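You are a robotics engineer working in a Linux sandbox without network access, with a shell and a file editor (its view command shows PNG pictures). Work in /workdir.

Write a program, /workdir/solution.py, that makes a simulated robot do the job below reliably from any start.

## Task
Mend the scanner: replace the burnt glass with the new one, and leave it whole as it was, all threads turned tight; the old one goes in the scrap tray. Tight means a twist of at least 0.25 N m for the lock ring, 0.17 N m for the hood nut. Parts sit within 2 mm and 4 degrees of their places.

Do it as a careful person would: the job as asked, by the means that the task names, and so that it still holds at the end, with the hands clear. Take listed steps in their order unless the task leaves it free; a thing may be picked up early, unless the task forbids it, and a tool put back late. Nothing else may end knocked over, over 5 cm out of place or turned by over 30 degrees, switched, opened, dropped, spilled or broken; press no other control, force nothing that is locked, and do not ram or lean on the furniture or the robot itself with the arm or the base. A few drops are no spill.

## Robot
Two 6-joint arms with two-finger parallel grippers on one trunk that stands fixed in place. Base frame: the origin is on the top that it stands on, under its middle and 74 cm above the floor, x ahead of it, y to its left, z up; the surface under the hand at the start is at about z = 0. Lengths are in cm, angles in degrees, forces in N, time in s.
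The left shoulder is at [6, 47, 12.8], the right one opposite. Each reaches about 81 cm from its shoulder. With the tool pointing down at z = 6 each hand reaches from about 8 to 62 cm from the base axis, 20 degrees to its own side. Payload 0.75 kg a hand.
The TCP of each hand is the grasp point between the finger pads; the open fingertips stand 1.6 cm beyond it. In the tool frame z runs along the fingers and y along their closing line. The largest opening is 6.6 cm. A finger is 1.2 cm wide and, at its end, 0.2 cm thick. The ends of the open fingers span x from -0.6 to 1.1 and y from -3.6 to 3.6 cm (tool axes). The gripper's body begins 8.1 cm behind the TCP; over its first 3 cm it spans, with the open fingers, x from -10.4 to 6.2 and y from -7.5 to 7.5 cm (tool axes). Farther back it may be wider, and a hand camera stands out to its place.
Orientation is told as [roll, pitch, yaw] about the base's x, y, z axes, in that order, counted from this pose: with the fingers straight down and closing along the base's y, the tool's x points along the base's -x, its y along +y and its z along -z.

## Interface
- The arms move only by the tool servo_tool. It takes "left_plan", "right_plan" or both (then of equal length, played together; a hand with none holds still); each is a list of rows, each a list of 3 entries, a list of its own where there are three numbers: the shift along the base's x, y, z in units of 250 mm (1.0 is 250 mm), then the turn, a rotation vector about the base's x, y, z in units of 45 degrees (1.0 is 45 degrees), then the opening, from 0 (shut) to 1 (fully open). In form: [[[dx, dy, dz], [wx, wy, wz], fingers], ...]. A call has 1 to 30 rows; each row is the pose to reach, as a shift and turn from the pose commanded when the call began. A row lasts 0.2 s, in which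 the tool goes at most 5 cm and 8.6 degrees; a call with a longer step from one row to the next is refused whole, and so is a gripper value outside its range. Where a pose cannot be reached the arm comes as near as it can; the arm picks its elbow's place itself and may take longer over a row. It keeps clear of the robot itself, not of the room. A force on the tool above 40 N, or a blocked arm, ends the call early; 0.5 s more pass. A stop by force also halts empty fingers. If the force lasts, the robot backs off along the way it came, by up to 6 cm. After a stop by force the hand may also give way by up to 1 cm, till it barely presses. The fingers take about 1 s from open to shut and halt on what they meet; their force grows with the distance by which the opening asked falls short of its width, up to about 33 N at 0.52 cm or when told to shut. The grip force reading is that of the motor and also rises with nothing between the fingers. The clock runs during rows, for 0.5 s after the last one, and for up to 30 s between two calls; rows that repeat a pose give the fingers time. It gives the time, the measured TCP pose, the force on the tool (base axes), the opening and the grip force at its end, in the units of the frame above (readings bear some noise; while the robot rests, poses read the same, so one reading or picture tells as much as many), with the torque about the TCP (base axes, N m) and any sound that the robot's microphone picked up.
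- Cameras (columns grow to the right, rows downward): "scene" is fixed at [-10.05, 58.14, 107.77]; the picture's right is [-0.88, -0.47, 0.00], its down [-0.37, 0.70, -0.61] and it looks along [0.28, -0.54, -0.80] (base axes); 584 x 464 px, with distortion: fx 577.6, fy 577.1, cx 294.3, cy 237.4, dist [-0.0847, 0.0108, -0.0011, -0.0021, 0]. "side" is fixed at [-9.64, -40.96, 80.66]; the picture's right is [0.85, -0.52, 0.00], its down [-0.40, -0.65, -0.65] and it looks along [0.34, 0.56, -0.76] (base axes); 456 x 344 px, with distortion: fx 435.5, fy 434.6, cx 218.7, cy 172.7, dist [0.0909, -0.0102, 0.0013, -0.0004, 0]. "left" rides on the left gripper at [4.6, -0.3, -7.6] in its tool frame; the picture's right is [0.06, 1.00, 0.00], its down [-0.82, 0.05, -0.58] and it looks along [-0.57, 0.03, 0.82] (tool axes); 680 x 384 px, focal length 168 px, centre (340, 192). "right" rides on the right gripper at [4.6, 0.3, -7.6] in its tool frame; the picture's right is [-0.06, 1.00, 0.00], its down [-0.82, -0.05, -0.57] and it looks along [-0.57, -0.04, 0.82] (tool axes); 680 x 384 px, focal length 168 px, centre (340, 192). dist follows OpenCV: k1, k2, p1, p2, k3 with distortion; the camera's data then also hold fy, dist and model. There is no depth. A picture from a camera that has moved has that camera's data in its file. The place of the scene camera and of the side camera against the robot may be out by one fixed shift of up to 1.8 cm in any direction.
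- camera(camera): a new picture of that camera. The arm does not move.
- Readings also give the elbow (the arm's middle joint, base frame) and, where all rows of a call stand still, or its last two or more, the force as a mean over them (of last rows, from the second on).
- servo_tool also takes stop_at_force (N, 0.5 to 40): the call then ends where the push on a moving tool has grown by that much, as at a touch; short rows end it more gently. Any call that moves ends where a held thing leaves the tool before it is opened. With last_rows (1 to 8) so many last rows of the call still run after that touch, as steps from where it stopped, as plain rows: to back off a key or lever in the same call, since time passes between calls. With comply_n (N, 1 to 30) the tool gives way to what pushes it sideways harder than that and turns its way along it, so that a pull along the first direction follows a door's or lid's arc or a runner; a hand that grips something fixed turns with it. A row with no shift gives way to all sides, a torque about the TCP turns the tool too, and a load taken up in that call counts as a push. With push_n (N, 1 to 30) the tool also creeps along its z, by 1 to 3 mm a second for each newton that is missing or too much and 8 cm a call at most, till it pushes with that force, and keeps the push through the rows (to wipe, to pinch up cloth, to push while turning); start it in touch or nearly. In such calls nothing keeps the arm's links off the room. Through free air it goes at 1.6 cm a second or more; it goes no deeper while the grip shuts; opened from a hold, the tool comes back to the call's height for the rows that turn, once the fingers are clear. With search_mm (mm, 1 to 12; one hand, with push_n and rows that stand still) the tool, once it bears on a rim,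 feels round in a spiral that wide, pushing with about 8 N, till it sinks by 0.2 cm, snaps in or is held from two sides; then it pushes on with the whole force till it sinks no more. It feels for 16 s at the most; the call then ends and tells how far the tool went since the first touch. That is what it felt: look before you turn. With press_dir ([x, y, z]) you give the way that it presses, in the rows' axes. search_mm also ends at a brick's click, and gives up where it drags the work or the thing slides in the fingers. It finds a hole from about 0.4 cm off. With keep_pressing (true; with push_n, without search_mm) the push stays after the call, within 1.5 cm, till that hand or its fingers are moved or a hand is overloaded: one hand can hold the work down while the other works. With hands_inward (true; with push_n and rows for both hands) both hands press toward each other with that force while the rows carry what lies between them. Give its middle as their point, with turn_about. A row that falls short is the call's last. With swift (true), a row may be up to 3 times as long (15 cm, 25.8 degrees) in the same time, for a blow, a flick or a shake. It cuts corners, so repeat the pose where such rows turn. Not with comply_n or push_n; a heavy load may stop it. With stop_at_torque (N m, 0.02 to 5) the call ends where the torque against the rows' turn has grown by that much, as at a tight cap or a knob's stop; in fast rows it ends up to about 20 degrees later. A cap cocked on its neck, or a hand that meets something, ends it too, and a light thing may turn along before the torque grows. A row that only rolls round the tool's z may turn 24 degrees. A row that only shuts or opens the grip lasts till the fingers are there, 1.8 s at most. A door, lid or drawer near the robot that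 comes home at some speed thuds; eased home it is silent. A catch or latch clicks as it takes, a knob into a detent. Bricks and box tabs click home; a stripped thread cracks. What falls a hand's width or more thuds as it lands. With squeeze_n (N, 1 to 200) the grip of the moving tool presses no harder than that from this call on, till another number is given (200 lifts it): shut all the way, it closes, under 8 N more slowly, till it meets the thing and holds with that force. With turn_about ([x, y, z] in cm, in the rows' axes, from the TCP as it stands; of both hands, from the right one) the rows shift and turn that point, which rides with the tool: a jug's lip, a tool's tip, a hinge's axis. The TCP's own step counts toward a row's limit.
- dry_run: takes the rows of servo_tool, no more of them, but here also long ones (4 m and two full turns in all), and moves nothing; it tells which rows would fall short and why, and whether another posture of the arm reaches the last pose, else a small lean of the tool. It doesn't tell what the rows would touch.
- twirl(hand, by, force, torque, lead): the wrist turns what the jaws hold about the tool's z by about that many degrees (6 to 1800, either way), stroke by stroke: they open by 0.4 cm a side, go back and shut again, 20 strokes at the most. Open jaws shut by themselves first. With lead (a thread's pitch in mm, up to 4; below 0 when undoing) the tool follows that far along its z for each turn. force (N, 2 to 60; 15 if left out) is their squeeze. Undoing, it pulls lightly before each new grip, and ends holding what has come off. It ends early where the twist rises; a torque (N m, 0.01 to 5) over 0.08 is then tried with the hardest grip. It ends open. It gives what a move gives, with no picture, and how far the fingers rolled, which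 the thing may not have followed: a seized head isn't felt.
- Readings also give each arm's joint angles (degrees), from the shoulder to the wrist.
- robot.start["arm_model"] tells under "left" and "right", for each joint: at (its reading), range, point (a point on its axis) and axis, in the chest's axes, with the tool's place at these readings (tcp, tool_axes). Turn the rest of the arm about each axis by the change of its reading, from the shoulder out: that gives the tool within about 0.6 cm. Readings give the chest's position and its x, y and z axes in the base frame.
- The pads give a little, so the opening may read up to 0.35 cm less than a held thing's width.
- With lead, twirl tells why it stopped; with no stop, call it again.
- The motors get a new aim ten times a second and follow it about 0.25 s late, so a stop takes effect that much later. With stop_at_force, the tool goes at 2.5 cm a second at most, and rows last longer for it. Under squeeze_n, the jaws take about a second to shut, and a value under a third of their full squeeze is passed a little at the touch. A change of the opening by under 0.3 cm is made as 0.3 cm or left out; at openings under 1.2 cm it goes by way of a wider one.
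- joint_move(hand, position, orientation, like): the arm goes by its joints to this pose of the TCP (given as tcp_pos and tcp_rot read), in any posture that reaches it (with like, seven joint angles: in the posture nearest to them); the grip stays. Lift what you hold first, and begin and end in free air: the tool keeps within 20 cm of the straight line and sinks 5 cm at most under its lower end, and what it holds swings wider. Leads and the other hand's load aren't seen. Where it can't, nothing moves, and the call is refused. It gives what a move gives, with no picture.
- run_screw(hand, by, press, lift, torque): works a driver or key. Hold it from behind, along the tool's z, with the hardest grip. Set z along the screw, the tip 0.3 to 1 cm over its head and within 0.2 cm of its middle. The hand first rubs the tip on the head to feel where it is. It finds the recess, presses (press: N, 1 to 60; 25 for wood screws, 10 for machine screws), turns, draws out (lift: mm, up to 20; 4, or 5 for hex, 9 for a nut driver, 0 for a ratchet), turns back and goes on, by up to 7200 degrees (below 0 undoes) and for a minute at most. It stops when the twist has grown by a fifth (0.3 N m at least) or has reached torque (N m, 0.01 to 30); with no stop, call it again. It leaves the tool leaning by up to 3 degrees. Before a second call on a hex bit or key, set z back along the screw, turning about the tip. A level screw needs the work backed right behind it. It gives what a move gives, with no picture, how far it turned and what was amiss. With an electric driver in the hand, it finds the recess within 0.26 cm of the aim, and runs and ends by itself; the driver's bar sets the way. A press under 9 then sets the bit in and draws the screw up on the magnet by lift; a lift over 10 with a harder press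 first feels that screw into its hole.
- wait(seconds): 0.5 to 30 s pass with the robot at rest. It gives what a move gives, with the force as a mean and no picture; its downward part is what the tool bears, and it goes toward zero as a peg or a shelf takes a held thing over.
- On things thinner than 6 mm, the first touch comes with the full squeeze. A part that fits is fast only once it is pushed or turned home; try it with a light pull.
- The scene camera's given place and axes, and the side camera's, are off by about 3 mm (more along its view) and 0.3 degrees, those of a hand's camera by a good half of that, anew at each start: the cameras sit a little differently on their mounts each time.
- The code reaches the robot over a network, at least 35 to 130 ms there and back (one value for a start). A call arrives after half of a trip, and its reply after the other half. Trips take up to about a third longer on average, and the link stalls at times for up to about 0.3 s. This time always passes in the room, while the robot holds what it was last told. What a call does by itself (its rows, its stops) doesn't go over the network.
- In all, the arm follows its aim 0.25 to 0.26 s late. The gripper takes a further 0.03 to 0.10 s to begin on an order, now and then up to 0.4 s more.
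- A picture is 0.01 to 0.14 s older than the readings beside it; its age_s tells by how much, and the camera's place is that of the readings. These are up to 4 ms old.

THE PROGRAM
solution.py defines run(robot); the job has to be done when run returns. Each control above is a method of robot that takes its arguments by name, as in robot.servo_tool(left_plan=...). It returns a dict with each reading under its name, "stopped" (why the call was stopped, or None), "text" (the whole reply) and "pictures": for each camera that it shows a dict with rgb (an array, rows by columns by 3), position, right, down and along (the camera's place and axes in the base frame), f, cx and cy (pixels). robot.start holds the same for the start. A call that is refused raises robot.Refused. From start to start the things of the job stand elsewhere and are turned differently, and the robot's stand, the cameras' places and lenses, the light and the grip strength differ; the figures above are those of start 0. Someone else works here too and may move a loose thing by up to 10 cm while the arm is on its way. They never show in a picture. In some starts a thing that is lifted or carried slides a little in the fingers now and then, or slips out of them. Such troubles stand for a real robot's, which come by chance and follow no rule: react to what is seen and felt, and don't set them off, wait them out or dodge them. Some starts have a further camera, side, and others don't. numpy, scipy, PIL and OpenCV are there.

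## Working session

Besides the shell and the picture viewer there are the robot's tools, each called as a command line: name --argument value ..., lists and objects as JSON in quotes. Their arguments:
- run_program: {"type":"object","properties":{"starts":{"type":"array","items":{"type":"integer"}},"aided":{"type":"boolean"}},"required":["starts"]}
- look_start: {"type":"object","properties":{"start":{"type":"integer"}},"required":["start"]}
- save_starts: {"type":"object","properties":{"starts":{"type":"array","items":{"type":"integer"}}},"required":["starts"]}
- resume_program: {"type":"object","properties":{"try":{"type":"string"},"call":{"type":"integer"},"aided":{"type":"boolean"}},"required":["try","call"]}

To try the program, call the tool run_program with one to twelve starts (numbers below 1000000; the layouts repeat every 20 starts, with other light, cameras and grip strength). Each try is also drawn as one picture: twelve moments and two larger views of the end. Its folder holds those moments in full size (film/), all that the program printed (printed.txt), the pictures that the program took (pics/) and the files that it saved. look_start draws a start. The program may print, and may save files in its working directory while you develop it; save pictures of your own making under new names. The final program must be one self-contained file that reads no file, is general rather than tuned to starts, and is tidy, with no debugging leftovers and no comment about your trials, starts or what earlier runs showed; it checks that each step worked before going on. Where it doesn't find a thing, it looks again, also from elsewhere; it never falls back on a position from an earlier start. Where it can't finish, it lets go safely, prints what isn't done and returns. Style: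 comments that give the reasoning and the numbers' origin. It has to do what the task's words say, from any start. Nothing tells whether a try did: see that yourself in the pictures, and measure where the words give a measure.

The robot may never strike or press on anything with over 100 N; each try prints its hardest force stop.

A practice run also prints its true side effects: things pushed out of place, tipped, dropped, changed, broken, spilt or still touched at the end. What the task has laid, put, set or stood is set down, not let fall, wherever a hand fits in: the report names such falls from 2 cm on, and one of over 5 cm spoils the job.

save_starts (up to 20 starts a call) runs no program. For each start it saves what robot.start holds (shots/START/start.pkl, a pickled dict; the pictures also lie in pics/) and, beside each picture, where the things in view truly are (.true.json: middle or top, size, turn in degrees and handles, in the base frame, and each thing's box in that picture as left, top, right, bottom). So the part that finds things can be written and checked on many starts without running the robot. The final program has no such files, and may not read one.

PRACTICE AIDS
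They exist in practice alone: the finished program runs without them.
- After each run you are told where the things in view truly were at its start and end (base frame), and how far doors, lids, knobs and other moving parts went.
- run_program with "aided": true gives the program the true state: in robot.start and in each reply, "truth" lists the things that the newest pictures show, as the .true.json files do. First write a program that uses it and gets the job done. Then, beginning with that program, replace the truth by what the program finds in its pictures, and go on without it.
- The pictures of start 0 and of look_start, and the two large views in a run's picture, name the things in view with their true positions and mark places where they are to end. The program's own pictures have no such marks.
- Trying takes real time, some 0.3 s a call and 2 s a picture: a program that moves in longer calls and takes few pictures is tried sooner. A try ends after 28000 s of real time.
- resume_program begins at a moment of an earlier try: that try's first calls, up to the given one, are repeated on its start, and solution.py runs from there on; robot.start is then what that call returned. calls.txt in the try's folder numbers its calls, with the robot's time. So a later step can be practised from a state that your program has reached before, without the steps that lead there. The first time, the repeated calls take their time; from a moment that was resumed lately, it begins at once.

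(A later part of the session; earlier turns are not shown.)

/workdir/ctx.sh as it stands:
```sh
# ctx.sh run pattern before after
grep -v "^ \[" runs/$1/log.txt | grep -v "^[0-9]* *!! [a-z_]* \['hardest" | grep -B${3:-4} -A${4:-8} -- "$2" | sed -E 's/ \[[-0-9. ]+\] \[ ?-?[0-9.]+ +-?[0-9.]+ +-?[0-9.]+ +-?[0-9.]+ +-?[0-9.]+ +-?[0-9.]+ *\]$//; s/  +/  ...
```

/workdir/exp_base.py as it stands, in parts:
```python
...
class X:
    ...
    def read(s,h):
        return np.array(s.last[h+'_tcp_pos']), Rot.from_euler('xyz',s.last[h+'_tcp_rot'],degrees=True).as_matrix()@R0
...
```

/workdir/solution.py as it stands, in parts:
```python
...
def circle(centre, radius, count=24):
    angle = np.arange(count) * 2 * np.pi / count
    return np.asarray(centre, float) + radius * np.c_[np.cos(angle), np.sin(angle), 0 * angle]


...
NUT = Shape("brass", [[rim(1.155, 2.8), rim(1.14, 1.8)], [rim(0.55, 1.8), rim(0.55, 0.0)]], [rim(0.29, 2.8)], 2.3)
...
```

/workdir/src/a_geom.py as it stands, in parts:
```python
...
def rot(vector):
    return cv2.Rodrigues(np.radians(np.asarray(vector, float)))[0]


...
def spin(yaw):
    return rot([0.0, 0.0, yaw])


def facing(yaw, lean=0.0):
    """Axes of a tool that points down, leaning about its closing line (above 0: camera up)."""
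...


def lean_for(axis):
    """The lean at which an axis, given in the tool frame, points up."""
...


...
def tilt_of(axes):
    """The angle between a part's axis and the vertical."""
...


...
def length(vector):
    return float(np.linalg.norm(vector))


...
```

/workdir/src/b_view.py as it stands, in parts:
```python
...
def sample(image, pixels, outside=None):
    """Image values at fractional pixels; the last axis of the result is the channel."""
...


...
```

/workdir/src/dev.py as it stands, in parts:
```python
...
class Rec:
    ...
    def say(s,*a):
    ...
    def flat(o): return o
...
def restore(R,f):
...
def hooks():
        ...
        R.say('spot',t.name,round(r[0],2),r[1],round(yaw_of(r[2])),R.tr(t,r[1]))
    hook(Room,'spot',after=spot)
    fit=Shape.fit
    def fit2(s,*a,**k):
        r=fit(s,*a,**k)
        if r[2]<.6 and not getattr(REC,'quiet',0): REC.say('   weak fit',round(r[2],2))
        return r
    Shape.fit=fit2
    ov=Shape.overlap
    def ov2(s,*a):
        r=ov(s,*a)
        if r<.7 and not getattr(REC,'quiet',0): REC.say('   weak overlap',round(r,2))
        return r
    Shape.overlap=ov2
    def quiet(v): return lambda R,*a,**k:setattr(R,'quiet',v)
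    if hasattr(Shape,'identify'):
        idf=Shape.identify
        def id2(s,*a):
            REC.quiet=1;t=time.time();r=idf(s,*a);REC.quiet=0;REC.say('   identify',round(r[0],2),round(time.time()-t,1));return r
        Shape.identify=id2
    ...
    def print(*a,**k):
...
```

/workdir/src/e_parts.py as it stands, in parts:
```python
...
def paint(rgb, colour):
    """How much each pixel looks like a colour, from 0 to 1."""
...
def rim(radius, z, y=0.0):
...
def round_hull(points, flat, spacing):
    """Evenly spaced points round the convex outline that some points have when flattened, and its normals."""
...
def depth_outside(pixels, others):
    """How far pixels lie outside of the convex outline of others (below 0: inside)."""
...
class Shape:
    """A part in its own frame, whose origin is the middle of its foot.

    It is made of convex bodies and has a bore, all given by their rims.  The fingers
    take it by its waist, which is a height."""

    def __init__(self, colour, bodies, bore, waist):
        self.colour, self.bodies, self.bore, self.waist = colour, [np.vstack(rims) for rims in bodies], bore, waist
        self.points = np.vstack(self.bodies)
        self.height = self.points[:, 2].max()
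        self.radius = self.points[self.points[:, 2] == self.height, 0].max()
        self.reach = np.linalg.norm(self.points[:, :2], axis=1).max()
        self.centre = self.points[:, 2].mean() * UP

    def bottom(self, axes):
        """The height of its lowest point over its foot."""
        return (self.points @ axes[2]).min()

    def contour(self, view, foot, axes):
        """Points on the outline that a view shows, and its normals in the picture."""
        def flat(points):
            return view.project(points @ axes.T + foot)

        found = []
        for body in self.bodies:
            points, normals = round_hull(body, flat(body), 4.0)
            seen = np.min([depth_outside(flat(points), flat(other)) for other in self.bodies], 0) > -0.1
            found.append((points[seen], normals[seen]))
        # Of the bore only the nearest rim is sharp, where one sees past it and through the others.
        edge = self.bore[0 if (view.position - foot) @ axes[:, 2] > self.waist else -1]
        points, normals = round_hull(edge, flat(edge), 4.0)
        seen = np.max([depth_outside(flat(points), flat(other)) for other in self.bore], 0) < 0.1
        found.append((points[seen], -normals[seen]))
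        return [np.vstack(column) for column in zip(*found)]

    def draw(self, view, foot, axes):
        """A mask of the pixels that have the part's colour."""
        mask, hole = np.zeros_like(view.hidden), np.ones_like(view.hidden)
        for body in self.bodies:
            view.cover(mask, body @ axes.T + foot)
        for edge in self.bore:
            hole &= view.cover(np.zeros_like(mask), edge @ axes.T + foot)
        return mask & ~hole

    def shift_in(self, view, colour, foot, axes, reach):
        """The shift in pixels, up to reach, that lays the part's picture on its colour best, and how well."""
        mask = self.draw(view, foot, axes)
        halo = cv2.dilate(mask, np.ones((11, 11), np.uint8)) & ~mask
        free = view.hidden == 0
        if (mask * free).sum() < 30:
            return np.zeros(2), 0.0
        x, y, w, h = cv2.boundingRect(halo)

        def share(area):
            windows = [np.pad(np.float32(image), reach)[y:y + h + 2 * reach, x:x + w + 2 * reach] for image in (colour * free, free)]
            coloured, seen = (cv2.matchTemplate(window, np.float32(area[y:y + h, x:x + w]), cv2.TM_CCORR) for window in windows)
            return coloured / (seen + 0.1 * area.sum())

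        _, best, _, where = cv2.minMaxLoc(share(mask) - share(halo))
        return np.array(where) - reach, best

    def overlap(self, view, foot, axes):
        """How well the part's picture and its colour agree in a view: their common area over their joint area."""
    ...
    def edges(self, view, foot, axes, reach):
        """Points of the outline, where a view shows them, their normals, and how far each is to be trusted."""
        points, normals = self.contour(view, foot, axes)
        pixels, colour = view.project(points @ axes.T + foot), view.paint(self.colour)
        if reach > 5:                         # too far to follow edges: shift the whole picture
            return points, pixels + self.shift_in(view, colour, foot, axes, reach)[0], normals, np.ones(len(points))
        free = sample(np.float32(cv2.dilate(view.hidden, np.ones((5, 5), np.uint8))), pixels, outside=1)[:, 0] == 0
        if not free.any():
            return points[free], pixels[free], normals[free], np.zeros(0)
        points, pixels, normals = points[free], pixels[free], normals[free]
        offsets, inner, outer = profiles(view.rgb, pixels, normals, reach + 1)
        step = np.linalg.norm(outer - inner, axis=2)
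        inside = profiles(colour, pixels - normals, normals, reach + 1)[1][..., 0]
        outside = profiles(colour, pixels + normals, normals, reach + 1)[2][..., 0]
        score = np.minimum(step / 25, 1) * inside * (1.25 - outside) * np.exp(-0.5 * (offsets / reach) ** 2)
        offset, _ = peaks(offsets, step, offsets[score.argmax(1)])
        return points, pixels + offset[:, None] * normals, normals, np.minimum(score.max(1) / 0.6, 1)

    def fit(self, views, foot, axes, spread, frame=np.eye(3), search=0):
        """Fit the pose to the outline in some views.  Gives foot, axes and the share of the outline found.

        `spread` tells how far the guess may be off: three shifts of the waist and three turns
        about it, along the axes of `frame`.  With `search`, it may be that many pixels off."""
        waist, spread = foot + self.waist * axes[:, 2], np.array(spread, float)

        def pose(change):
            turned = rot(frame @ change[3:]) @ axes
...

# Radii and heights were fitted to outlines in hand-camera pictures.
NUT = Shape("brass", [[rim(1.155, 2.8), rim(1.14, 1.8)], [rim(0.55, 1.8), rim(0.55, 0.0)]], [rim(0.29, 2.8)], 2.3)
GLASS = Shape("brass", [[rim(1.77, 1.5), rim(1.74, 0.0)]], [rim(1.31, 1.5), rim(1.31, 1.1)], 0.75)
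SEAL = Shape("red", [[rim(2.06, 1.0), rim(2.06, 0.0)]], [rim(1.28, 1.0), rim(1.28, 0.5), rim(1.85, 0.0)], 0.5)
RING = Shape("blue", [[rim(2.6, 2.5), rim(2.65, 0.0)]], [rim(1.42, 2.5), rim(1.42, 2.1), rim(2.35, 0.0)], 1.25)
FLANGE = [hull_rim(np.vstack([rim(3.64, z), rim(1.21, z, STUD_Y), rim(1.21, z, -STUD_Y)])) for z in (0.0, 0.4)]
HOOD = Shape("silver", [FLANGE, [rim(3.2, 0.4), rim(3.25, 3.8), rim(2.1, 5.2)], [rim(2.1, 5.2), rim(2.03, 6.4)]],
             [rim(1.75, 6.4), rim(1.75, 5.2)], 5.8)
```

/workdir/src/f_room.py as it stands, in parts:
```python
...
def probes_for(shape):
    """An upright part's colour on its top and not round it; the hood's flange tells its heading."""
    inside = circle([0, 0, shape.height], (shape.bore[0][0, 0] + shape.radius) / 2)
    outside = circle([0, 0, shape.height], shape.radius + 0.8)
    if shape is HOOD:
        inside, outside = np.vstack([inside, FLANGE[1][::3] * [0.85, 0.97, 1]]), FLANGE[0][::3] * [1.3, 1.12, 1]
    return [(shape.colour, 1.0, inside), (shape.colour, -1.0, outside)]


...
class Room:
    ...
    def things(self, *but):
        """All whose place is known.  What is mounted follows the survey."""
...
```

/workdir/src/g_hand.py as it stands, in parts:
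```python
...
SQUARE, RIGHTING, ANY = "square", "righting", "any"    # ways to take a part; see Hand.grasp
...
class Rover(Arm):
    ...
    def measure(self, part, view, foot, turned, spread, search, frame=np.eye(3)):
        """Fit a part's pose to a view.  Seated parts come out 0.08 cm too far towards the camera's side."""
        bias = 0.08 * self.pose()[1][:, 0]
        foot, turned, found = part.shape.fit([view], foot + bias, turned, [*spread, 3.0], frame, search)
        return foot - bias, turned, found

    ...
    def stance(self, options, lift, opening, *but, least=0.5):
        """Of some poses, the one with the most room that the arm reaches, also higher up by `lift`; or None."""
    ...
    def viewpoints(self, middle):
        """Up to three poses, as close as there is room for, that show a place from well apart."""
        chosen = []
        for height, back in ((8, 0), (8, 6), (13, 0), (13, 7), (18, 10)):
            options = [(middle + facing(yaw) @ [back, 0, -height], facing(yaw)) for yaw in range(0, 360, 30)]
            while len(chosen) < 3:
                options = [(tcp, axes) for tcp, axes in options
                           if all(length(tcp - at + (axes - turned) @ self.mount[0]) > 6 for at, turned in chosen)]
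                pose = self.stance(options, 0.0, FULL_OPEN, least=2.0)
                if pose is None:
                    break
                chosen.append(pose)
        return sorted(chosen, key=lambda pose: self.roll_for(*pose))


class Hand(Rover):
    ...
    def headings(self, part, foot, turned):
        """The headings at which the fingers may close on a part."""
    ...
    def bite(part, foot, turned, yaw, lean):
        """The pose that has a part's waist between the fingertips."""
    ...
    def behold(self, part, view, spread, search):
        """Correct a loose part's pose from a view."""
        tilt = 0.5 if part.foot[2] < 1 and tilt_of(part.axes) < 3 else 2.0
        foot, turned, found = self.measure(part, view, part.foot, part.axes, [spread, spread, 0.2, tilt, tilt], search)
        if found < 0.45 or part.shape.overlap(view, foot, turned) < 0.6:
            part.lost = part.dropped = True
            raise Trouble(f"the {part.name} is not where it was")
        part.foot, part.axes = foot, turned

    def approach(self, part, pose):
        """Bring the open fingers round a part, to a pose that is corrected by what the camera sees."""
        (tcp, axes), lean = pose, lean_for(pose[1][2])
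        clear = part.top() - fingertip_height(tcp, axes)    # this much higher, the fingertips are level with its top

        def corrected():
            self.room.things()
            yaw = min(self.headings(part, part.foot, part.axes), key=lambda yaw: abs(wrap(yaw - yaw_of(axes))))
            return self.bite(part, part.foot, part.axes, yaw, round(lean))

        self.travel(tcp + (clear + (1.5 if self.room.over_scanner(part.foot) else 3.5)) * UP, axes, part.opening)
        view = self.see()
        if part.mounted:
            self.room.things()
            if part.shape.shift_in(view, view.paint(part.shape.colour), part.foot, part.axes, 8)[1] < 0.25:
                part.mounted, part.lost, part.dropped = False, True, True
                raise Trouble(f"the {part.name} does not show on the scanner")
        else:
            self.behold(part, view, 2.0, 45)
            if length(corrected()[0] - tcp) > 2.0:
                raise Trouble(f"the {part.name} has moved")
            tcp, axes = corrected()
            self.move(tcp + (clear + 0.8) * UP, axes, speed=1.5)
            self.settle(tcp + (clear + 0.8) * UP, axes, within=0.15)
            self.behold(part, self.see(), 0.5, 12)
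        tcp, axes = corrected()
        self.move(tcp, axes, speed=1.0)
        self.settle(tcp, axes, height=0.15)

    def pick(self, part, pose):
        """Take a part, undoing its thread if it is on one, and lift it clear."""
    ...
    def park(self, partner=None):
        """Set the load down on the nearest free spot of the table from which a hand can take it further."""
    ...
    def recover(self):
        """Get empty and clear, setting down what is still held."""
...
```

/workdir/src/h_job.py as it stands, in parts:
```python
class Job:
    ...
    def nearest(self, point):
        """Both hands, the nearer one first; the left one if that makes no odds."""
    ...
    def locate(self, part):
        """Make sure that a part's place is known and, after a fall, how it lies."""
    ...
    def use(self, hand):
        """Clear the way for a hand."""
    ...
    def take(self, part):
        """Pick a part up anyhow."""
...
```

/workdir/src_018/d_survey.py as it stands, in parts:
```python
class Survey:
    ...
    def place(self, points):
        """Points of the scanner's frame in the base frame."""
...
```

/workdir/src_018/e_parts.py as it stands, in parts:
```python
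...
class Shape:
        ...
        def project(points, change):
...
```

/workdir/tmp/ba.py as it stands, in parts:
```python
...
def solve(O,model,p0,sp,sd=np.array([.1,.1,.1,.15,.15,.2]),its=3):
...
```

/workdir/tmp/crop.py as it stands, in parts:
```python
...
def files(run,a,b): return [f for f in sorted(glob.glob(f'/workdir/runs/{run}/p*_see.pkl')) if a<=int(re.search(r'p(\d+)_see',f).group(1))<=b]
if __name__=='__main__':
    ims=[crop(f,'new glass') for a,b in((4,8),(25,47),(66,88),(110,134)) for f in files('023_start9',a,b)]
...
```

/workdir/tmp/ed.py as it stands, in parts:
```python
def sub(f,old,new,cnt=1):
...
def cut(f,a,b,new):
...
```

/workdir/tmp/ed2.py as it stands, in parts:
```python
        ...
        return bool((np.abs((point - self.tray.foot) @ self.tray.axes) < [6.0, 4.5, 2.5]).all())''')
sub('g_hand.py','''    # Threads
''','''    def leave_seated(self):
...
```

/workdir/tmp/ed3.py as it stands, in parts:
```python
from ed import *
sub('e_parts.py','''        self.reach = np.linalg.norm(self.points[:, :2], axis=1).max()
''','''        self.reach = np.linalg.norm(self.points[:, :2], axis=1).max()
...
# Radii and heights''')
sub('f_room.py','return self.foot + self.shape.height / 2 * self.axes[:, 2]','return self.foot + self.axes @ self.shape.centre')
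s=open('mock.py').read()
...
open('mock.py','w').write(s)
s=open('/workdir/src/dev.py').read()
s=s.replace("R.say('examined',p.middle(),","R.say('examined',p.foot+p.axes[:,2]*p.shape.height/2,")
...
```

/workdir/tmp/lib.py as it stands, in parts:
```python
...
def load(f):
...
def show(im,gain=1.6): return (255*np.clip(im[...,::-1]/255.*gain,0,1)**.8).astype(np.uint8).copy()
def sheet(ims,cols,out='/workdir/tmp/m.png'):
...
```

View /workdir/tmp/m2.png

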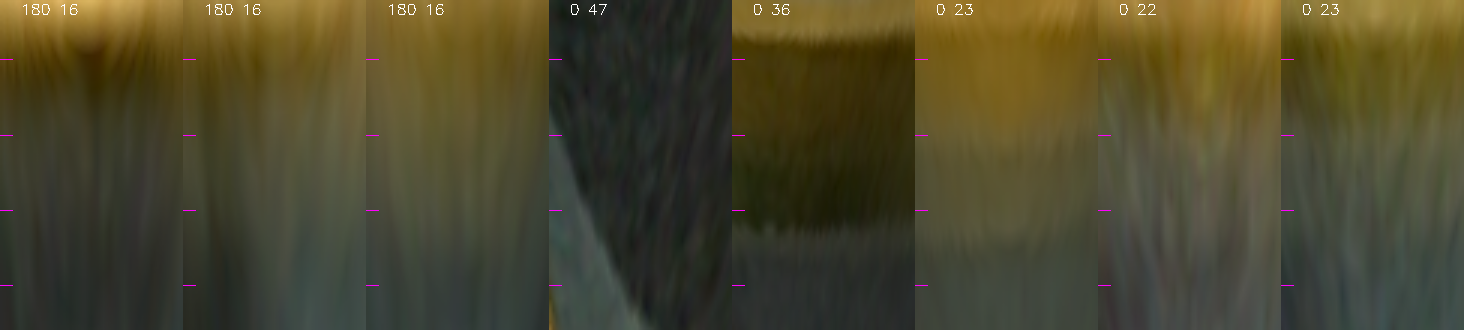

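View /workdir/tmp/m.png

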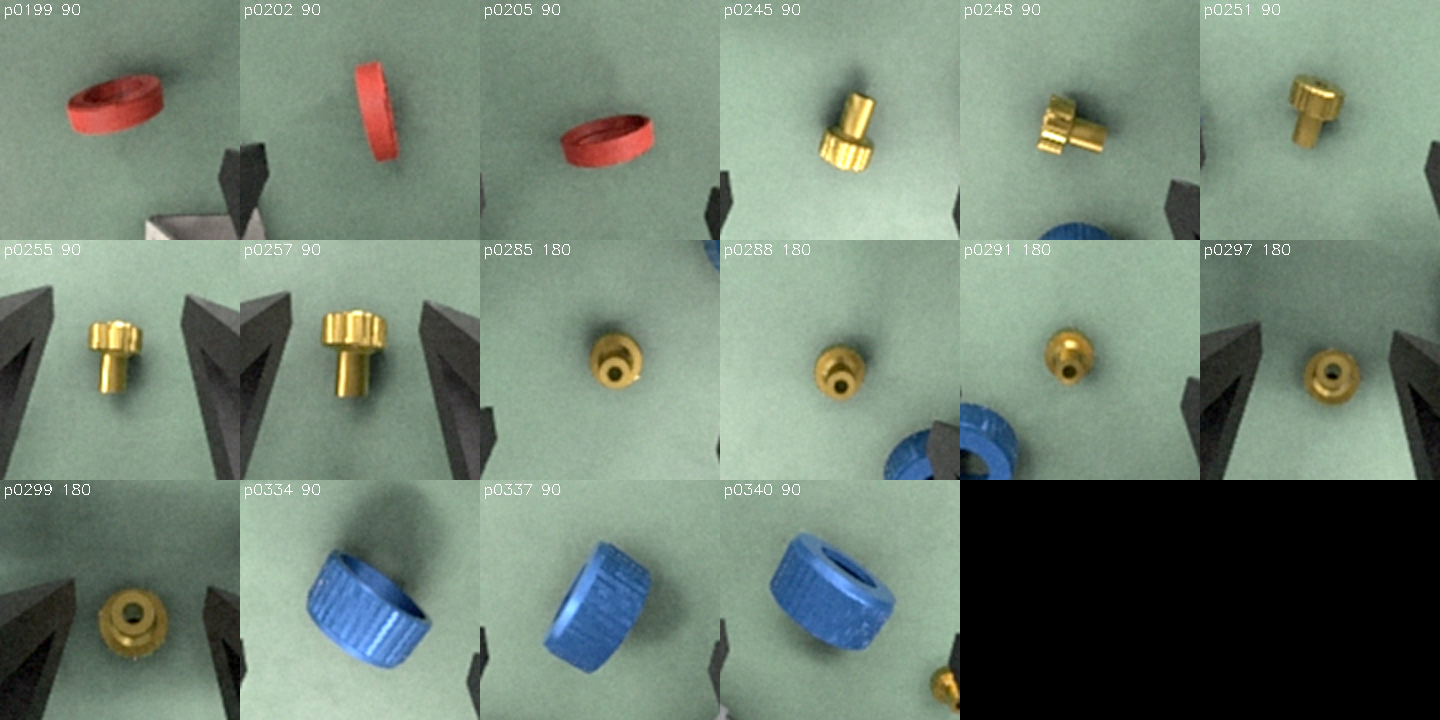

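```bash
cd /workdir/tmp; cat > ed4.py <<'EOF'
from ed import *
cut('e_parts.py','    def fit(self','# Radii and heights','''    def fit(self, view, foot, axes, spread, search, frame=np.eye(3)):
        """Fit the pose to the outline in a view.  Gives foot, axes and a score for outline and colour, from 0 to 1.

        `spread` tells how far the guess may be off: three shifts of the waist and three turns
        about it, along the axes of `frame`.  In the picture it may be `search` pixels off."""
        waist, spread = foot + self.waist * axes[:, 2], np.array(spread, float)

        def pose(change):
            turned = rot(frame @ change[3:]) @ axes
            return waist + frame @ change[:3] - self.waist * turned[:, 2], turned

        def misfit(change):
            at, turned = pose(change)
            return ((targets - view.project(points @ turned.T + at)) * normals).sum(1)

        change = np.zeros(6)
        for reach in (search, 5, 3, 2, 1.5):
            points, targets, normals, trust = self.edges(view, *pose(change), reach)
            if len(trust) < 12:
                return foot, axes, 0.0
            for k in range(5):
                error = misfit(change)
                slope = np.stack([(error - misfit(change + 1e-3 * unit)) / 1e-3 for unit in np.eye(6)], 1)
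                agree = 1 / (1 + (error / (0.3 * reach)) ** 2) if k and reach <= 5 else 1.0
                # Neighbouring points err together, so each counts as good to 1.5 pixels only.
                weight = trust ** 2 * agree / 1.5 ** 2
                change += np.linalg.solve(slope.T @ (slope * weight[:, None]) + np.diag(spread ** -2),
                                          slope.T @ (error * weight) - change / spread ** 2)
        return *pose(change), float(np.mean(trust * (np.abs(error) < 1.0)) + self.overlap(view, *pose(change))) / 2

    def identify(self, views, middle):
        """Score, foot and axes of the pose that fits some views best, for a part that lies anyhow near a place."""
        def heat(view):
            size = view.focal[0] * self.radius / length(middle - view.position)
            blurred = cv2.GaussianBlur(view.paint(self.colour) * (view.hidden == 0), (0, 0), size)
            return sample(blurred, view.project(grid), outside=0)

        def rough(axes):
            return -sum(self.shift_in(view, middle - axes @ self.centre, axes, 12)[1] for view in views)

        def refined(axes):
            """The cameras' places disagree by some millimetres, so the views are fitted one by one, and averaged."""
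            foot = middle - axes @ self.centre
            for slack in (10.0, 4.0, 0.5):
                feet, turns, scores = zip(*(self.fit(view, foot, axes, [0.5] * 3 + [slack] * 3, 12) for view in views))
                foot, axes = np.mean(feet, 0), Rotation.from_matrix(turns).mean().as_matrix()
            return np.mean(scores), foot, axes

        grid = middle + np.stack(np.meshgrid(*[np.arange(-3, 3.1, 0.25)] * 3), -1).reshape(25, -1, 3)
        middle = grid.reshape(-1, 3)[sum(map(heat, views)).argmax()]
        rolls = range(0, 180, 15) if self.reach > 2 * self.radius else [0]
        turns = [spin(yaw) @ rot([0, tilt, 0]) @ spin(roll) for tilt in range(0, 181, 30)
                 for yaw in range(0, 360 if tilt % 180 else 1, 30) for roll in rolls[::3 if tilt % 180 else 1]]
        # Top and foot have much the same outline, so each good guess is also tried end for end.
        return max((refined(axes @ rot([0, flip, 0])) for axes in sorted(turns, key=rough)[:3] for flip in (0, 180)),
                   key=lambda fit: fit[0])


''')
sub('e_parts.py','def shift_in(self, view, colour, foot, axes, reach):','def shift_in(self, view, foot, axes, reach):')
sub('e_parts.py','''        mask = self.draw(view, foot, axes)
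        halo''','''        mask, colour = self.draw(view, foot, axes), view.paint(self.colour)
        halo''')
sub('e_parts.py','self.shift_in(view, colour, foot, axes, reach)[0]','self.shift_in(view, foot, axes, reach)[0]')
sub('g_hand.py','shift_in(view, view.paint(part.shape.colour), part.foot','shift_in(view, part.foot')
sub('g_hand.py','part.shape.fit([view], foot + bias, turned, [*spread, 3.0], frame, search)','part.shape.fit(view, foot + bias, turned, [*spread, 3.0], search, frame)')
sub('g_hand.py','if found < 0.45 or part.shape.overlap(view, foot, turned) < 0.6:','if found < 0.5:')
sub('g_hand.py','((8, 0), (8, 6), (13, 0), (13, 7), (18, 10))','((6, 6), (9, 7), (8, 0), (13, 8), (13, 0), (18, 10))')
sub('e_parts.py','''    It is made of convex bodies and has a bore, all given by their rims.  The fingers
    take it by its waist, which is a height."""

    def __init__(self, colour, bodies, bore, waist):
        self.colour, self.bodies, self.bore, self.waist = colour, [np.vstack(rims) for rims in bodies], bore, waist
''','''    It is made of convex bodies and has a bore, all given by their rims from the top down.
    The bore's wall shows its colour to some depth.  The fingers take the part by its waist, a height."""

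    def __init__(self, colour, bodies, bore, depth, waist):
        self.colour, self.bodies, self.waist = colour, [np.vstack(rims) for rims in bodies], waist
        self.bores = [[edge for edge in rims if abs(edge[0, 2] - rims[0][0, 2]) <= depth] for rims in (bore, bore[::-1])]
''')
sub('e_parts.py','''    def contour(self''','''    def bore(self, view, foot, axes):
        """The rims of the bore that count in a view, the nearest first."""
        return self.bores[0 if (view.position - foot) @ axes[:, 2] > self.waist else 1]

    def contour(self''')
sub('e_parts.py','''        edge = self.bore[0 if (view.position - foot) @ axes[:, 2] > self.waist else -1]
        points, normals = round_hull(edge, flat(edge), 4.0)
        seen = np.max([depth_outside(flat(points), flat(other)) for other in self.bore], 0) < 0.1''','''        bore = self.bore(view, foot, axes)
        points, normals = round_hull(bore[0], flat(bore[0]), 4.0)
        seen = np.max([depth_outside(flat(points), flat(other)) for other in bore], 0) < 0.1''')
sub('e_parts.py','for edge in self.bore:','for edge in self.bore(view, foot, axes):')
sub('e_parts.py','[rim(0.29, 2.8)], 2.3)','[rim(0.29, 2.8), rim(0.29, 0.0)], 0.0, 2.3)')
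sub('e_parts.py','[rim(1.31, 1.5), rim(1.31, 1.1)], 0.75)','[rim(1.31, z) for z in (1.5, 1.0, 0.5, 0.0)], 0.6, 0.75)')
sub('e_parts.py','rim(1.85, 0.0)], 0.5)','rim(1.85, 0.0)], 1.0, 0.5)')
sub('e_parts.py','rim(2.35, 0.0)], 1.25)','rim(2.35, 0.0)], 2.5, 1.25)')
sub('e_parts.py','[rim(1.75, 6.4), rim(1.75, 5.2)], 5.8)','[rim(1.75, 6.4), rim(1.75, 5.2), rim(3.0, 0.0)], 1.5, 5.8)')
sub('f_room.py','shape.bore[0][0, 0]','shape.bores[0][0][0, 0]')
s=open('/workdir/src/dev.py').read()
i=s.index("    ov=Shape.overlap");j=s.index("    if hasattr(Shape,'identify')");s=s[:i]+s[j:]
open('/workdir/src/dev.py','w').write(s)
EOF
python3 ed4.py; cat > ../src/e8.py <<'EOF'
# lay parts on their side and head, look at them, and let the job turn them up again
def exp(R):
    job=restore(R,'/workdir/runs/018_start9/ck0261_7.pkl');R.base=260
    room=job.room;room.things()
    def flip(part): part.foot=part.foot+part.axes[:,2]*part.shape.height;part.axes=part.axes@rot([0,180,0])
    def look(part):
        a=part.axes;n=R.n
        R.say('EXPECT',part.name,part.foot+part.axes[:,2]*part.shape.height/2,part.axes[:,2])
        f=part.foot;m=part.middle();part.dropped=True
        job.locate(part)
        pickle.dump((part.name,f,a,m,n,R.n),open(f'exp{R.n:04d}.pk','wb'))
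        if part.axes[:,2]@a[:,2]<-.5: R.say('WRONG WAY ROUND');flip(part)
        if part.axes[:,2]@a[:,2]<.9: R.say('WRONG');part.foot,part.axes=f,a
    def tip_over(part):
        hand=job.use(job.nearest(part.foot)[0]);opts=[]
        for yaw in hand.headings(part,part.foot,part.axes):
            for lean in (-52,38):
                pose=hand.bite(part,part.foot,part.axes,yaw,lean);other=facing(yaw,-14-lean)
                if (other@pose[1].T@part.axes)[2,2]<part.axes[2,2]-.5: opts.append(pose)
        pose=hand.stance(opts,2.3,part.opening,part)
        hand.pick(part,pose);lean=-14-round(lean_for(pose[1][2]))
        hand.laying=lambda yaws=range(0,360,15):[facing(y,lean) for y in yaws]
        g=hand.grasp
        def both(p,f,t,way): return g(p,f,t,RIGHTING) and (tilt_of(t)>150 or g(p,f+t[:,2]*p.shape.height,t@rot([0,180,0]),RIGHTING))
        hand.grasp=both
        try: hand.park()
        finally: del hand.laying,hand.grasp
        look(part)
    for part in PARTS(job):
        try:
            for k in range(2):
                R.say('=====',part.name,k,f't={R.t} real={time.time()-R.t0:.0f}');tip_over(part)
            R.say('===== up again')
            for k in range(3):
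                if tilt_of(part.axes)>20: job.take(part).park();look(part)
        except Exception as e:
            R.say('FAILED',traceback.format_exc(limit=-3));job.recover()
def PARTS(job): return job.seal,job.ring,job.nuts[0]
EOF
cd ..; ./build.sh e8.py
```

```text
(no output)
```

resume_program --try "018_start9" --call 260 --aided true

```text
start 9: the program ran to its end; ended at 1186 s after 558 calls; force stops 0; side effects: none; picture: runs/024_start9/film.png
truly, at the start (base frame, cm): new glass middle [13.0, 32.7, 0.8], turned 48.0 degrees; air hood middle [14.5, 5.0, 9.4], turned -90.0 degrees; lock ring middle [14.5, 5.0, 8.3], turned -90.0 degrees; hood nut middle [14.5, 12.0, 8.0], turned -90.0 degrees; hood nut middle [14.5, -2.0, 8.0], turned -90.0 degrees; burnt glass middle [14.5, 5.0, 8.0], turned -90.0 degrees; scrap tray top [25.9, -21.2, 0.4], turned -92.0 degrees; leaflet middle [43.0, 20.2, 13.3], turned -87.0 degrees; scrap tray middle [25.9, -21.2, 1.3], turned -92.0 degrees
truly, at the end (base frame, cm): new glass middle [13.0, 32.7, 0.8], turned 48.0 degrees; seal ring middle [30.5, 50.4, 0.5], turned -16.0 degrees; air hood middle [26.7, 4.4, 3.2], turned -77.0 degrees; lock ring middle [0.4, 23.5, 1.3], turned -127.0 degrees; hood nut middle [25.5, 31.4, 1.4], turned -116.0 degrees; hood nut middle [11.7, -13.3, 1.4], turned 27.0 degrees; burnt glass middle [26.1, -21.2, 1.2], turned -90.0 degrees; scrap tray top [26.0, -21.1, 0.4], turned -92.0 degrees; leaflet middle [43.0, 20.2, 13.3], turned -87.0 degrees; scrap tray middle [26.0, -21.1, 1.3], turned -92.0 degrees
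```

```bash
cd /workdir; ./ctx.sh 024_start9 "=====" 0 400 200 | grep -v "travel\|^[0-9]* *see [0-9] [lr] \|^ *File\|^ *~\|^ try\|^$\|recover\|set_down\| park \|examine l\|behold\|see 0 tip\|settle off\| pick " | head -150
```

```text
0 ===== seal ring 0 t=446.0 real=0
13 grip 0.0 l [25.47 20.32 1.49] [-0.4 37.8 89.6] F [-4.5 6.4 7.9] T -0.18 w 4.0
28 lower True [25.53 33.54 1.89] rel [11.43 28.25 1.89] [-2.1 -1.6 7.7]
29 grip 5.6 l [25.14 31.97 2.55] [ -0.7 -52.4 75.6] F [ 1.2 -1. -0.7] T 0.03 w 5.59
30 EXPECT seal ring [25.41 33.05 1.89] [-0.25 -0.97 -0.01]
46 identify 0.94 1.9
46 examined [25.58 33.15 2. ] [-0.25 -0.97 0. ] 89.9 -104.2 TRUE [25.5 32.8 2. ] tilt 90 yaw -15.0
46 ===== seal ring 1 t=509.9 real=46
55 grip 0.0 l [25.53 34.34 2.54] [ 0.2 37.4 76.7] F [ 0.3 0.7 -0.4] T 0.05 w 4.0
69 lower True [30.01 48.56 1.03] rel [16.25 43.17 1.03] [-2.6 2.8 11.9]
70 grip 5.6 l [30.03 49.22 1.52] [ 0.1 -52.2 -74.3] F [1.3 0.1 0.9] T 0.07 w 5.57
71 EXPECT seal ring [30.01 48.57 0.53] [ 0. 0.03 -1. ]
86 identify 0.9 2.0
86 examined [30.42 48.5 0.17] [-0.04 0.01 -1. ] 177.4 -0.1 TRUE [30.5 47.7 0.5] tilt 180 yaw 180.0
86 ===== up again
95 grip 0.0 l [30.55 49.45 1.33] [ 0.2 37.8 60.2] F [ 0.1 0.5 -0.1] T 0.01 w 4.12
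115 lower True [27.07 51.47 1.77] rel [13.38 46.14 1.77] [-2.5 1.8 11.4]
116 grip 5.6 l [26.9 52.05 2.69] [ 2. -52.6 -76.2] F [ 0.6 0.8 -0.4] T 0.02 w 5.62
117 EXPECT seal ring [27.2 50.99 1.77] [ 0.27 -0.96 -0.01]
132 identify 0.93 1.5
132 examined [27.77 51.01 1.99] [ 0.29 -0.96 0.01] 89.4 -73.4 TRUE [28.1 50.1 2.1] tilt 90 yaw 14.0
146 grip 0.0 l [27.92 50.56 2.88] [ -0.1 0.1 -73.6] F [-0.4 0.2 0.4] T -0.04 w 3.99
159 lower True [30.02 51.49 1.79] rel [16.33 46.1 1.79] [-3.2 1.3 10.5]
160 grip 5.6 l [30.7 51.89 2.81] [ 0.1 1. 29.6] F [ 0.3 -0.3 -1.7] T -0.05 w 5.6
161 EXPECT seal ring [30.45 51.73 1.79] [ 0.87 0.48 -0.01]
176 identify 0.94 1.6
176 examined [30.4 51.88 1.78] [ 0.87 0.5 -0.01] 90.5 -150.2 TRUE [30.6 50.9 2.1] tilt 90 yaw 118.0
183 grip 0.0 l [31. 52.41 2.41] [ 0.2 38.1 29.7] F [ 0.6 0.1 -0.2] T 0.05 w 4.0
197 lower True [29.95 51.43 0.07] rel [16.26 46.04 0.07] [-5. 3.9 16.8]
198 grip 5.6 l [29.69 52.12 1.56] [ 1. -52.6 -60.1] F [ 1.6 1.1 -0.9] T 0.0 w 5.6
200 EXPECT seal ring [29.99 51.39 0.31] [0. 0. 1.]
215 identify 0.92 1.5
215 examined [30.2 51.3 0.34] [0. 0.01 1. ] 0.4 0.1 TRUE [30.5 50.4 0.5] tilt 0 yaw -16.0
215 ===== lock ring 0 t=709.7 real=215
225 grip 0.0 l [ 1.72 16.5 1.9 ] [ 0.2 37.8 -164.7] F [ 0.1 -0.2 0.2] T -0.01 w 5.31
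237 lower True [ 1.4 19.92 3.01] rel [-13.01 15.2 3.01] [-0.8 2.6 12. ]
238 grip 6.6 l [ 0.47 21.61 3.94] [ -1. -53.3 -59.1] F [ 0.4 -0.4 -0.3] T -0.03 w 6.6
239 EXPECT lock ring [ 0.78 21. 3.01] [-0.5 0.87 -0. ]
253 identify 0.9 2.2
253 examined [ 1.16 20.8 2.92] [-0.52 0.86 -0.02] 91.1 -58.8 TRUE [ 1.4 21.3 2.7] tilt 90 yaw -150.0
253 ===== lock ring 1 t=772.3 real=257
262 grip 0.0 l [ 1.55 20.59 3.47] [ 0.2 -51.8 120.4] F [-0.8 -1.4 0.2] T -0.03 w 5.32
264 weak fit 0.47
264 weak fit 0.48
276 lower True [ 1.45 20.05 2.49] rel [-12.96 15.32 2.49] [-1.8 0.8 14.2]
277 grip 6.6 l [ 0.72 19.63 1.77] [ 1.1 38.6 -149.5] F [ 0.1 -1.3 -0.9] T -0.04 w 6.6
278 EXPECT lock ring [ 1.47 20.03 1.24] [ 0.02 -0.01 -1. ]
291 identify 0.91 1.9
291 examined [ 1.74 19.95 1.45] [ 0. 0.01 -1. ] 179.5 -0.1 TRUE [ 1.9 20.4 1.3] tilt 180 yaw -128.0
291 ===== up again
305 grip 0.0 l [ 0.89 19.36 1.98] [ 0.2 37.9 -134.9] F [ 0.9 -0.3 0.5] T -0.04 w 5.28
323 lower True [-0.08 22.91 2.9 ] rel [-14.42 18.22 2.9 ] [-1. 3. 13.1]
324 grip 6.6 l [ 0.12 22.51 3.85] [ -1.2 -53. -59.3] F [-0.6 -1.8 -1.3] T -0.01 w 6.57
325 EXPECT lock ring [ 0.53 21.82 2.92] [ 0.49 -0.87 0.01]
341 identify 0.91 2.4
341 examined [ 1. 21.62 2.88] [-0.52 0.85 -0.02] 91.0 121.3 TRUE [ 1.2 22.1 2.7] tilt 90 yaw 29.0
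341 WRONG WAY ROUND
354 grip 0.0 l [ 1.41 21.3 3.59] [ 0.6 -51.8 120.2] F [0.8 0.4 0.5] T 0.01 w 5.3
356 weak fit 0.49
356 weak fit 0.49
365 lower True [ 0.06 23.09 -0.14] rel [-14.28 18.39 -0.14] [-0.9 -0.4 8.6]
366 grip 6.6 l [-0.41 22.26 1.85] [ 0.5 36. -119.6] F [-0.6 -0.9 -1.3] T 0.02 w 6.59
368 EXPECT lock ring [ 0.06 23.07 1.13] [-0. -0. 1.]
383 identify 0.93 2.1
383 examined [ 0.13 23.06 1.48] [-0.01 0. 1. ] 0.5 0.1 TRUE [ 0.4 23.5 1.3] tilt 0 yaw -127.0
383 ===== hood nut 0 t=954.1 real=390
390 grip 0.0 l [16.28 21.45 2.64] [ 0.3 38.1 15.1] F [ 0.4 -0.9 -0.3] T -0.03 w 2.24
393 !! dry_run left hand would fall short: row 12, 13 (row 12: joint 5 at its end (1 is at the shoulder); short by 0.1 cm and 11.0 degrees; another posture of the arm reaches the last pose)
408 lower True [25.5 35.02 1.08] rel [11.43 29.73 1.08] [-0.2 -1.2 13. ]
409 grip 3.8 l [24.74 32.31 2.06] [ -1.6 -52.7 75.8] F [ 0.4 0.1 -1.4] T -0.06 w 3.75
410 EXPECT hood nut [25.13 33.67 1.07] [-0.26 -0.96 -0.01]
426 identify 0.71 2.0
426 examined [25.62 33.69 1.22] [-0.33 -0.94 -0.01] 90.6 -109.5 TRUE [25.5 33.4 1.2] tilt 90 yaw -16.0
426 ===== hood nut 1 t=1011.0 real=434
436 grip 0.0 l [25.49 34.02 1.71] [-0.3 38.3 74.4] F [ 1.3 -1.2 -0.2] T 0.06 w 2.24
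449 lower True [25.45 33.6 2.96] rel [11.35 28.32 2.96] [-1.7 0.6 9.4]
450 grip 3.8 l [25.33 33.06 1.6 ] [ -0.8 -53.2 75.8] F [ 0.3 -0.1 0.2] T -0.01 w 3.84
451 EXPECT hood nut [25.47 33.64 1.56] [ 0.02 0.03 -1. ]
467 identify 0.84 1.7
467 examined [25.66 33.67 1.45] [-0. -0.01 -1. ] 179.6 -0.3 TRUE [25.6 33.3 1.4] tilt 180 yaw -72.0
467 ===== up again
477 grip 0.0 l [25.56 32.56 1.56] [ 0.2 37.6 -89.9] F [ 0.4 -1.1 0.5] T -0.05 w 2.24
480 !! dry_run left hand would fall short: row 9, 10, 11, 12, 13, 14 (row 9: joint 5 at its end (1 is at the shoulder); short by 0.3 cm and 7.0 degrees; another posture of the arm reaches the last pos
482 !! dry_run left hand would fall short: row 10, 11, 12, 13, 14, 15 (row 10: the arm would meet the robot's body; short by 0.4 cm and 4.0 degrees; another posture of the arm reaches the last pose)
487 weak fit 0.57
494 lower True [24.01 30.54 1. ] rel [ 9.84 25.29 1. ] [-3.5 0. 15.2]
495 grip 3.8 l [24.28 31.45 2.01] [ -1.4 -52.6 75.7] F [ 0.5 -0.1 0.5] T -0.02 w 3.83
496 EXPECT hood nut [24.38 31.88 0.96] [ 0.27 0.96 -0.03]
512 identify 0.71 1.5
512 examined [24.78 31.82 1.22] [ 0.35 0.93 -0.07] 94.1 69.6 TRUE [24.7 31.6 1.2] tilt 90 yaw 164.0
525 grip 0.0 l [25.2 33.72 1.63] [-0.6 38. 74.2] F [1.2 1.2 0.2] T -0.08 w 2.24
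527 weak fit 0.57
539 lower True [25.56 31.99 -0.37] rel [11.42 26.71 -0.37] [-1.2 -2.7 15.5]
540 grip 3.8 l [25.27 31.08 2.94] [ -0.8 -52.5 75.5] F [ 0.8 -0.1 -0.7] T -0.01 w 3.84
542 EXPECT hood nut [25.41 31.54 1.33] [0. 0. 1.]
558 identify 0.77 2.2
558 examined [25.7 31.9 1.59] [-0.13 -0.1 0.99] 9.4 30.3 TRUE [25.5 31.4 1.4] tilt 0 yaw -116.0
```

```bash
cd /workdir/tmp; cat > idn.py <<'EOF'
from crop import *
import solution as S
SH={'hood nut':'NUT','seal ring':'SEAL','lock ring':'RING','new glass':'GLASS'}
def cases(runs=('024_start9',)):
    out=[]
    for run in runs:
      for f in sorted(glob.glob(f'/workdir/runs/{run}/exp*.pk')):
        name,foot,axes,mid,a,b=pickle.load(open(f,'rb'));fs=files(run,a+1,b)[-3:]
        out.append((name,foot,axes,mid,[load(x)[0] for x in fs],b))
    return out
def over(v,sh,foot,axes,half=32,sc=4):
    p=np.round(v.project(foot+axes@sh.centre)).astype(int)
    im=np.pad(v.rgb,((200,200),(200,200),(0,0)))[p[1]+200-half:p[1]+200+half,p[0]+200-half:p[0]+200+half]
    im=cv2.resize(show(im,1.8),None,fx=sc,fy=sc,interpolation=cv2.INTER_CUBIC)
    for q in v.project(sh.contour(v,foot,axes)[0]@axes.T+foot): cv2.circle(im,tuple(np.round(((q-p+half+.5)*sc-.5)*16).astype(int).tolist()),16,(255,0,255),-1,cv2.LINE_AA,4)
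    return im
if __name__=='__main__':
    ims=[]
    for name,foot,axes,mid,views,n in cases():
        sh=getattr(S,SH[name])
        if n in (86,215,291,341,426,467,558,512):
          for v in views:
            F,A,s=sh.fit(v,foot,axes,[.5,.5,.5,1,1,2],14);im=over(v,sh,F,A,*((32,4) if sh is not NUT else (21,6)));cv2.putText(im,f'{n} {s:.2f} {sh.overlap(v,F,A):.2f}',(3,14),0,.5,(255,255,255));ims.append(im)
    sheet(ims,6)
EOF
python3 idn.py
```

```text
(no output)
```

View /workdir/tmp/m.png

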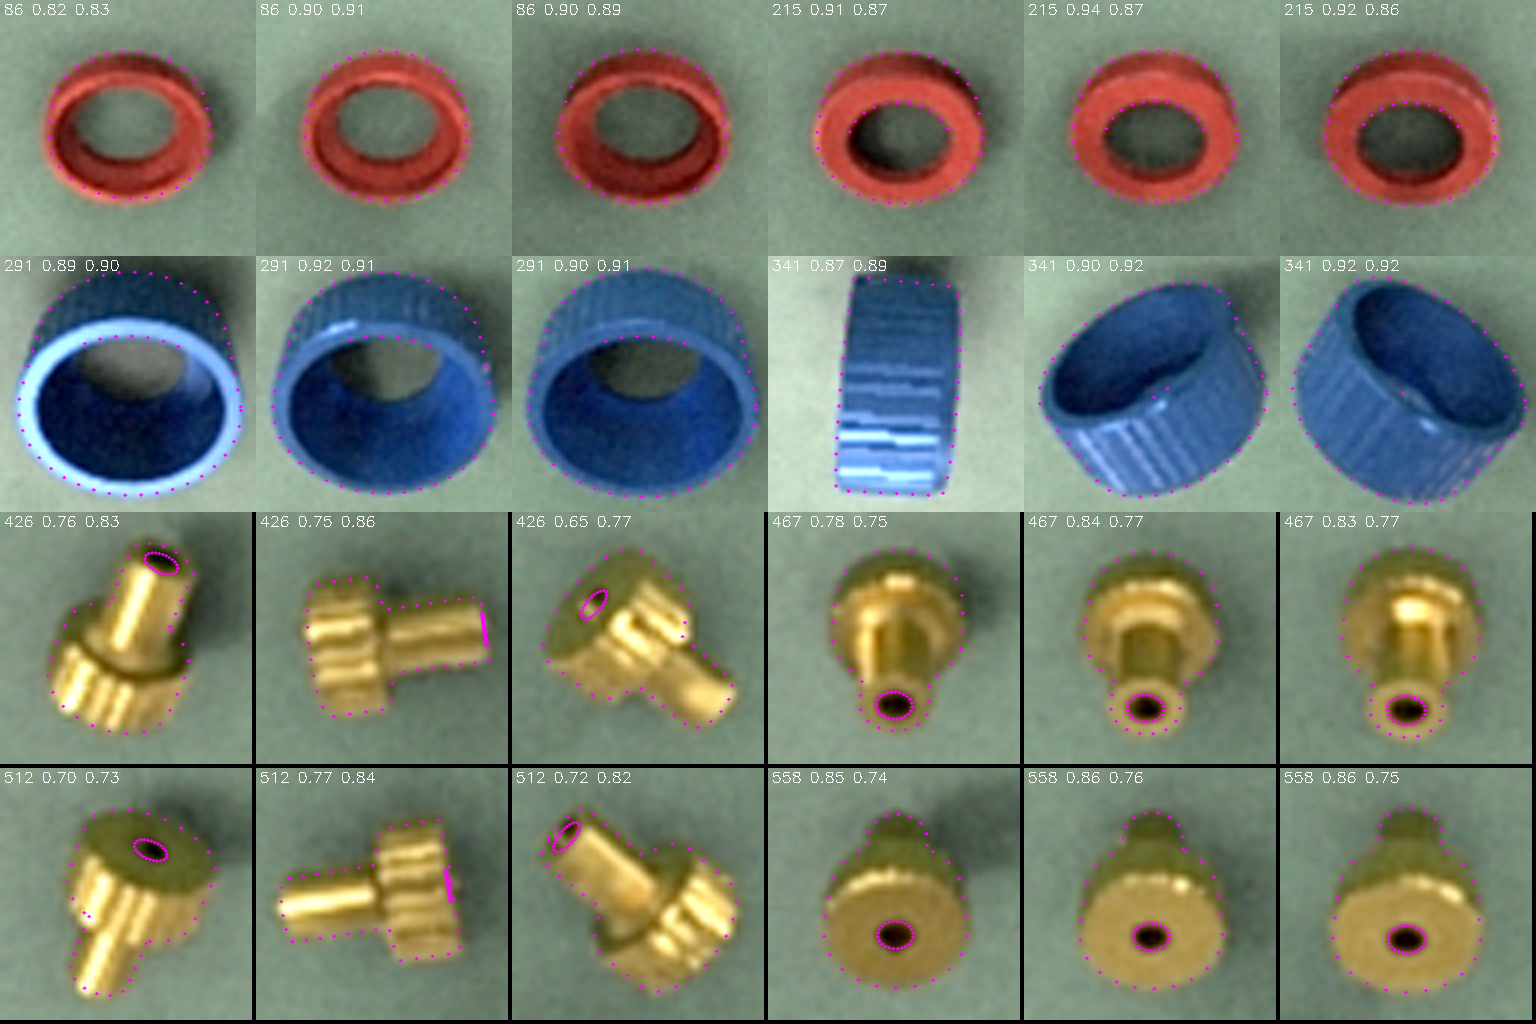

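```bash
cd /workdir/tmp; cat > idn2.py <<'EOF'
from idn import *
C=cases()
def both(sh,foot,axes,views):
    r=[]
    for F,A in((foot,axes),(foot+axes[:,2]*sh.height,axes@rot([0,180,0]))):
        r.append(np.mean([sh.fit(v,F,A,[.5,.5,.5,2,2,2],14)[2] for v in views]))
    return r
for lip in(.2,.3,.5):
  for wide in (1.8,1.9):
    sh=Shape("red", [[rim(2.06, 1.0), rim(2.06, 0.0)]], [rim(1.28, 1.0), rim(1.28, 1-lip), rim(wide, 0.0)], 1.0, 0.5)
    print('seal',lip,wide,[(n,np.round(both(sh,f,a,v),2).tolist()) for name,f,a,m,v,n in C if name=='seal ring'])
for lip in(.2,.4):
  for wide in (2.15,2.25,2.35):
    sh=Shape("blue", [[rim(2.6, 2.5), rim(2.65, 0.0)]], [rim(1.42, 2.5), rim(1.42, 2.5-lip), rim(wide, 0.0)], 2.5, 1.25)
    print('ring',lip,wide,[(n,np.round(both(sh,f,a,v),2).tolist()) for name,f,a,m,v,n in C if name=='lock ring'])
print('nut',[(n,np.round(both(NUT,f,a,v),2).tolist()) for name,f,a,m,v,n in C if name=='hood nut'])
EOF
python3 idn2.py
```

```text
seal 0.2 1.8 [(46, [0.94, 0.84]), (86, [0.88, 0.64]), (132, [0.91, 0.83]), (176, [0.94, 0.83]), (215, [0.91, 0.83])]
seal 0.2 1.9 [(46, [0.93, 0.84]), (86, [0.86, 0.64]), (132, [0.92, 0.83]), (176, [0.94, 0.82]), (215, [0.9, 0.87])]
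seal 0.3 1.8 [(46, [0.94, 0.84]), (86, [0.87, 0.63]), (132, [0.91, 0.84]), (176, [0.94, 0.83]), (215, [0.91, 0.87])]
seal 0.3 1.9 [(46, [0.93, 0.84]), (86, [0.87, 0.63]), (132, [0.92, 0.83]), (176, [0.94, 0.82]), (215, [0.91, 0.87])]
seal 0.5 1.8 [(46, [0.94, 0.84]), (86, [0.88, 0.64]), (132, [0.92, 0.84]), (176, [0.94, 0.83]), (215, [0.93, 0.89])]
seal 0.5 1.9 [(46, [0.93, 0.84]), (86, [0.88, 0.64]), (132, [0.92, 0.83]), (176, [0.94, 0.83]), (215, [0.93, 0.89])]
ring 0.2 2.15 [(253, [0.89, 0.89]), (291, [0.89, 0.76]), (341, [0.91, 0.9]), (383, [0.92, 0.78])]
ring 0.2 2.25 [(253, [0.89, 0.89]), (291, [0.92, 0.76]), (341, [0.91, 0.9]), (383, [0.92, 0.78])]
ring 0.2 2.35 [(253, [0.89, 0.89]), (291, [0.91, 0.75]), (341, [0.91, 0.9]), (383, [0.92, 0.78])]
ring 0.4 2.15 [(253, [0.89, 0.89]), (291, [0.89, 0.76]), (341, [0.91, 0.9]), (383, [0.92, 0.78])]
ring 0.4 2.25 [(253, [0.89, 0.89]), (291, [0.92, 0.76]), (341, [0.91, 0.9]), (383, [0.92, 0.78])]
ring 0.4 2.35 [(253, [0.89, 0.89]), (291, [0.92, 0.75]), (341, [0.91, 0.9]), (383, [0.92, 0.78])]
nut [(426, [0.71, 0.43]), (467, [0.84, 0.5]), (512, [0.71, 0.43]), (558, [0.85, 0.53])]
```

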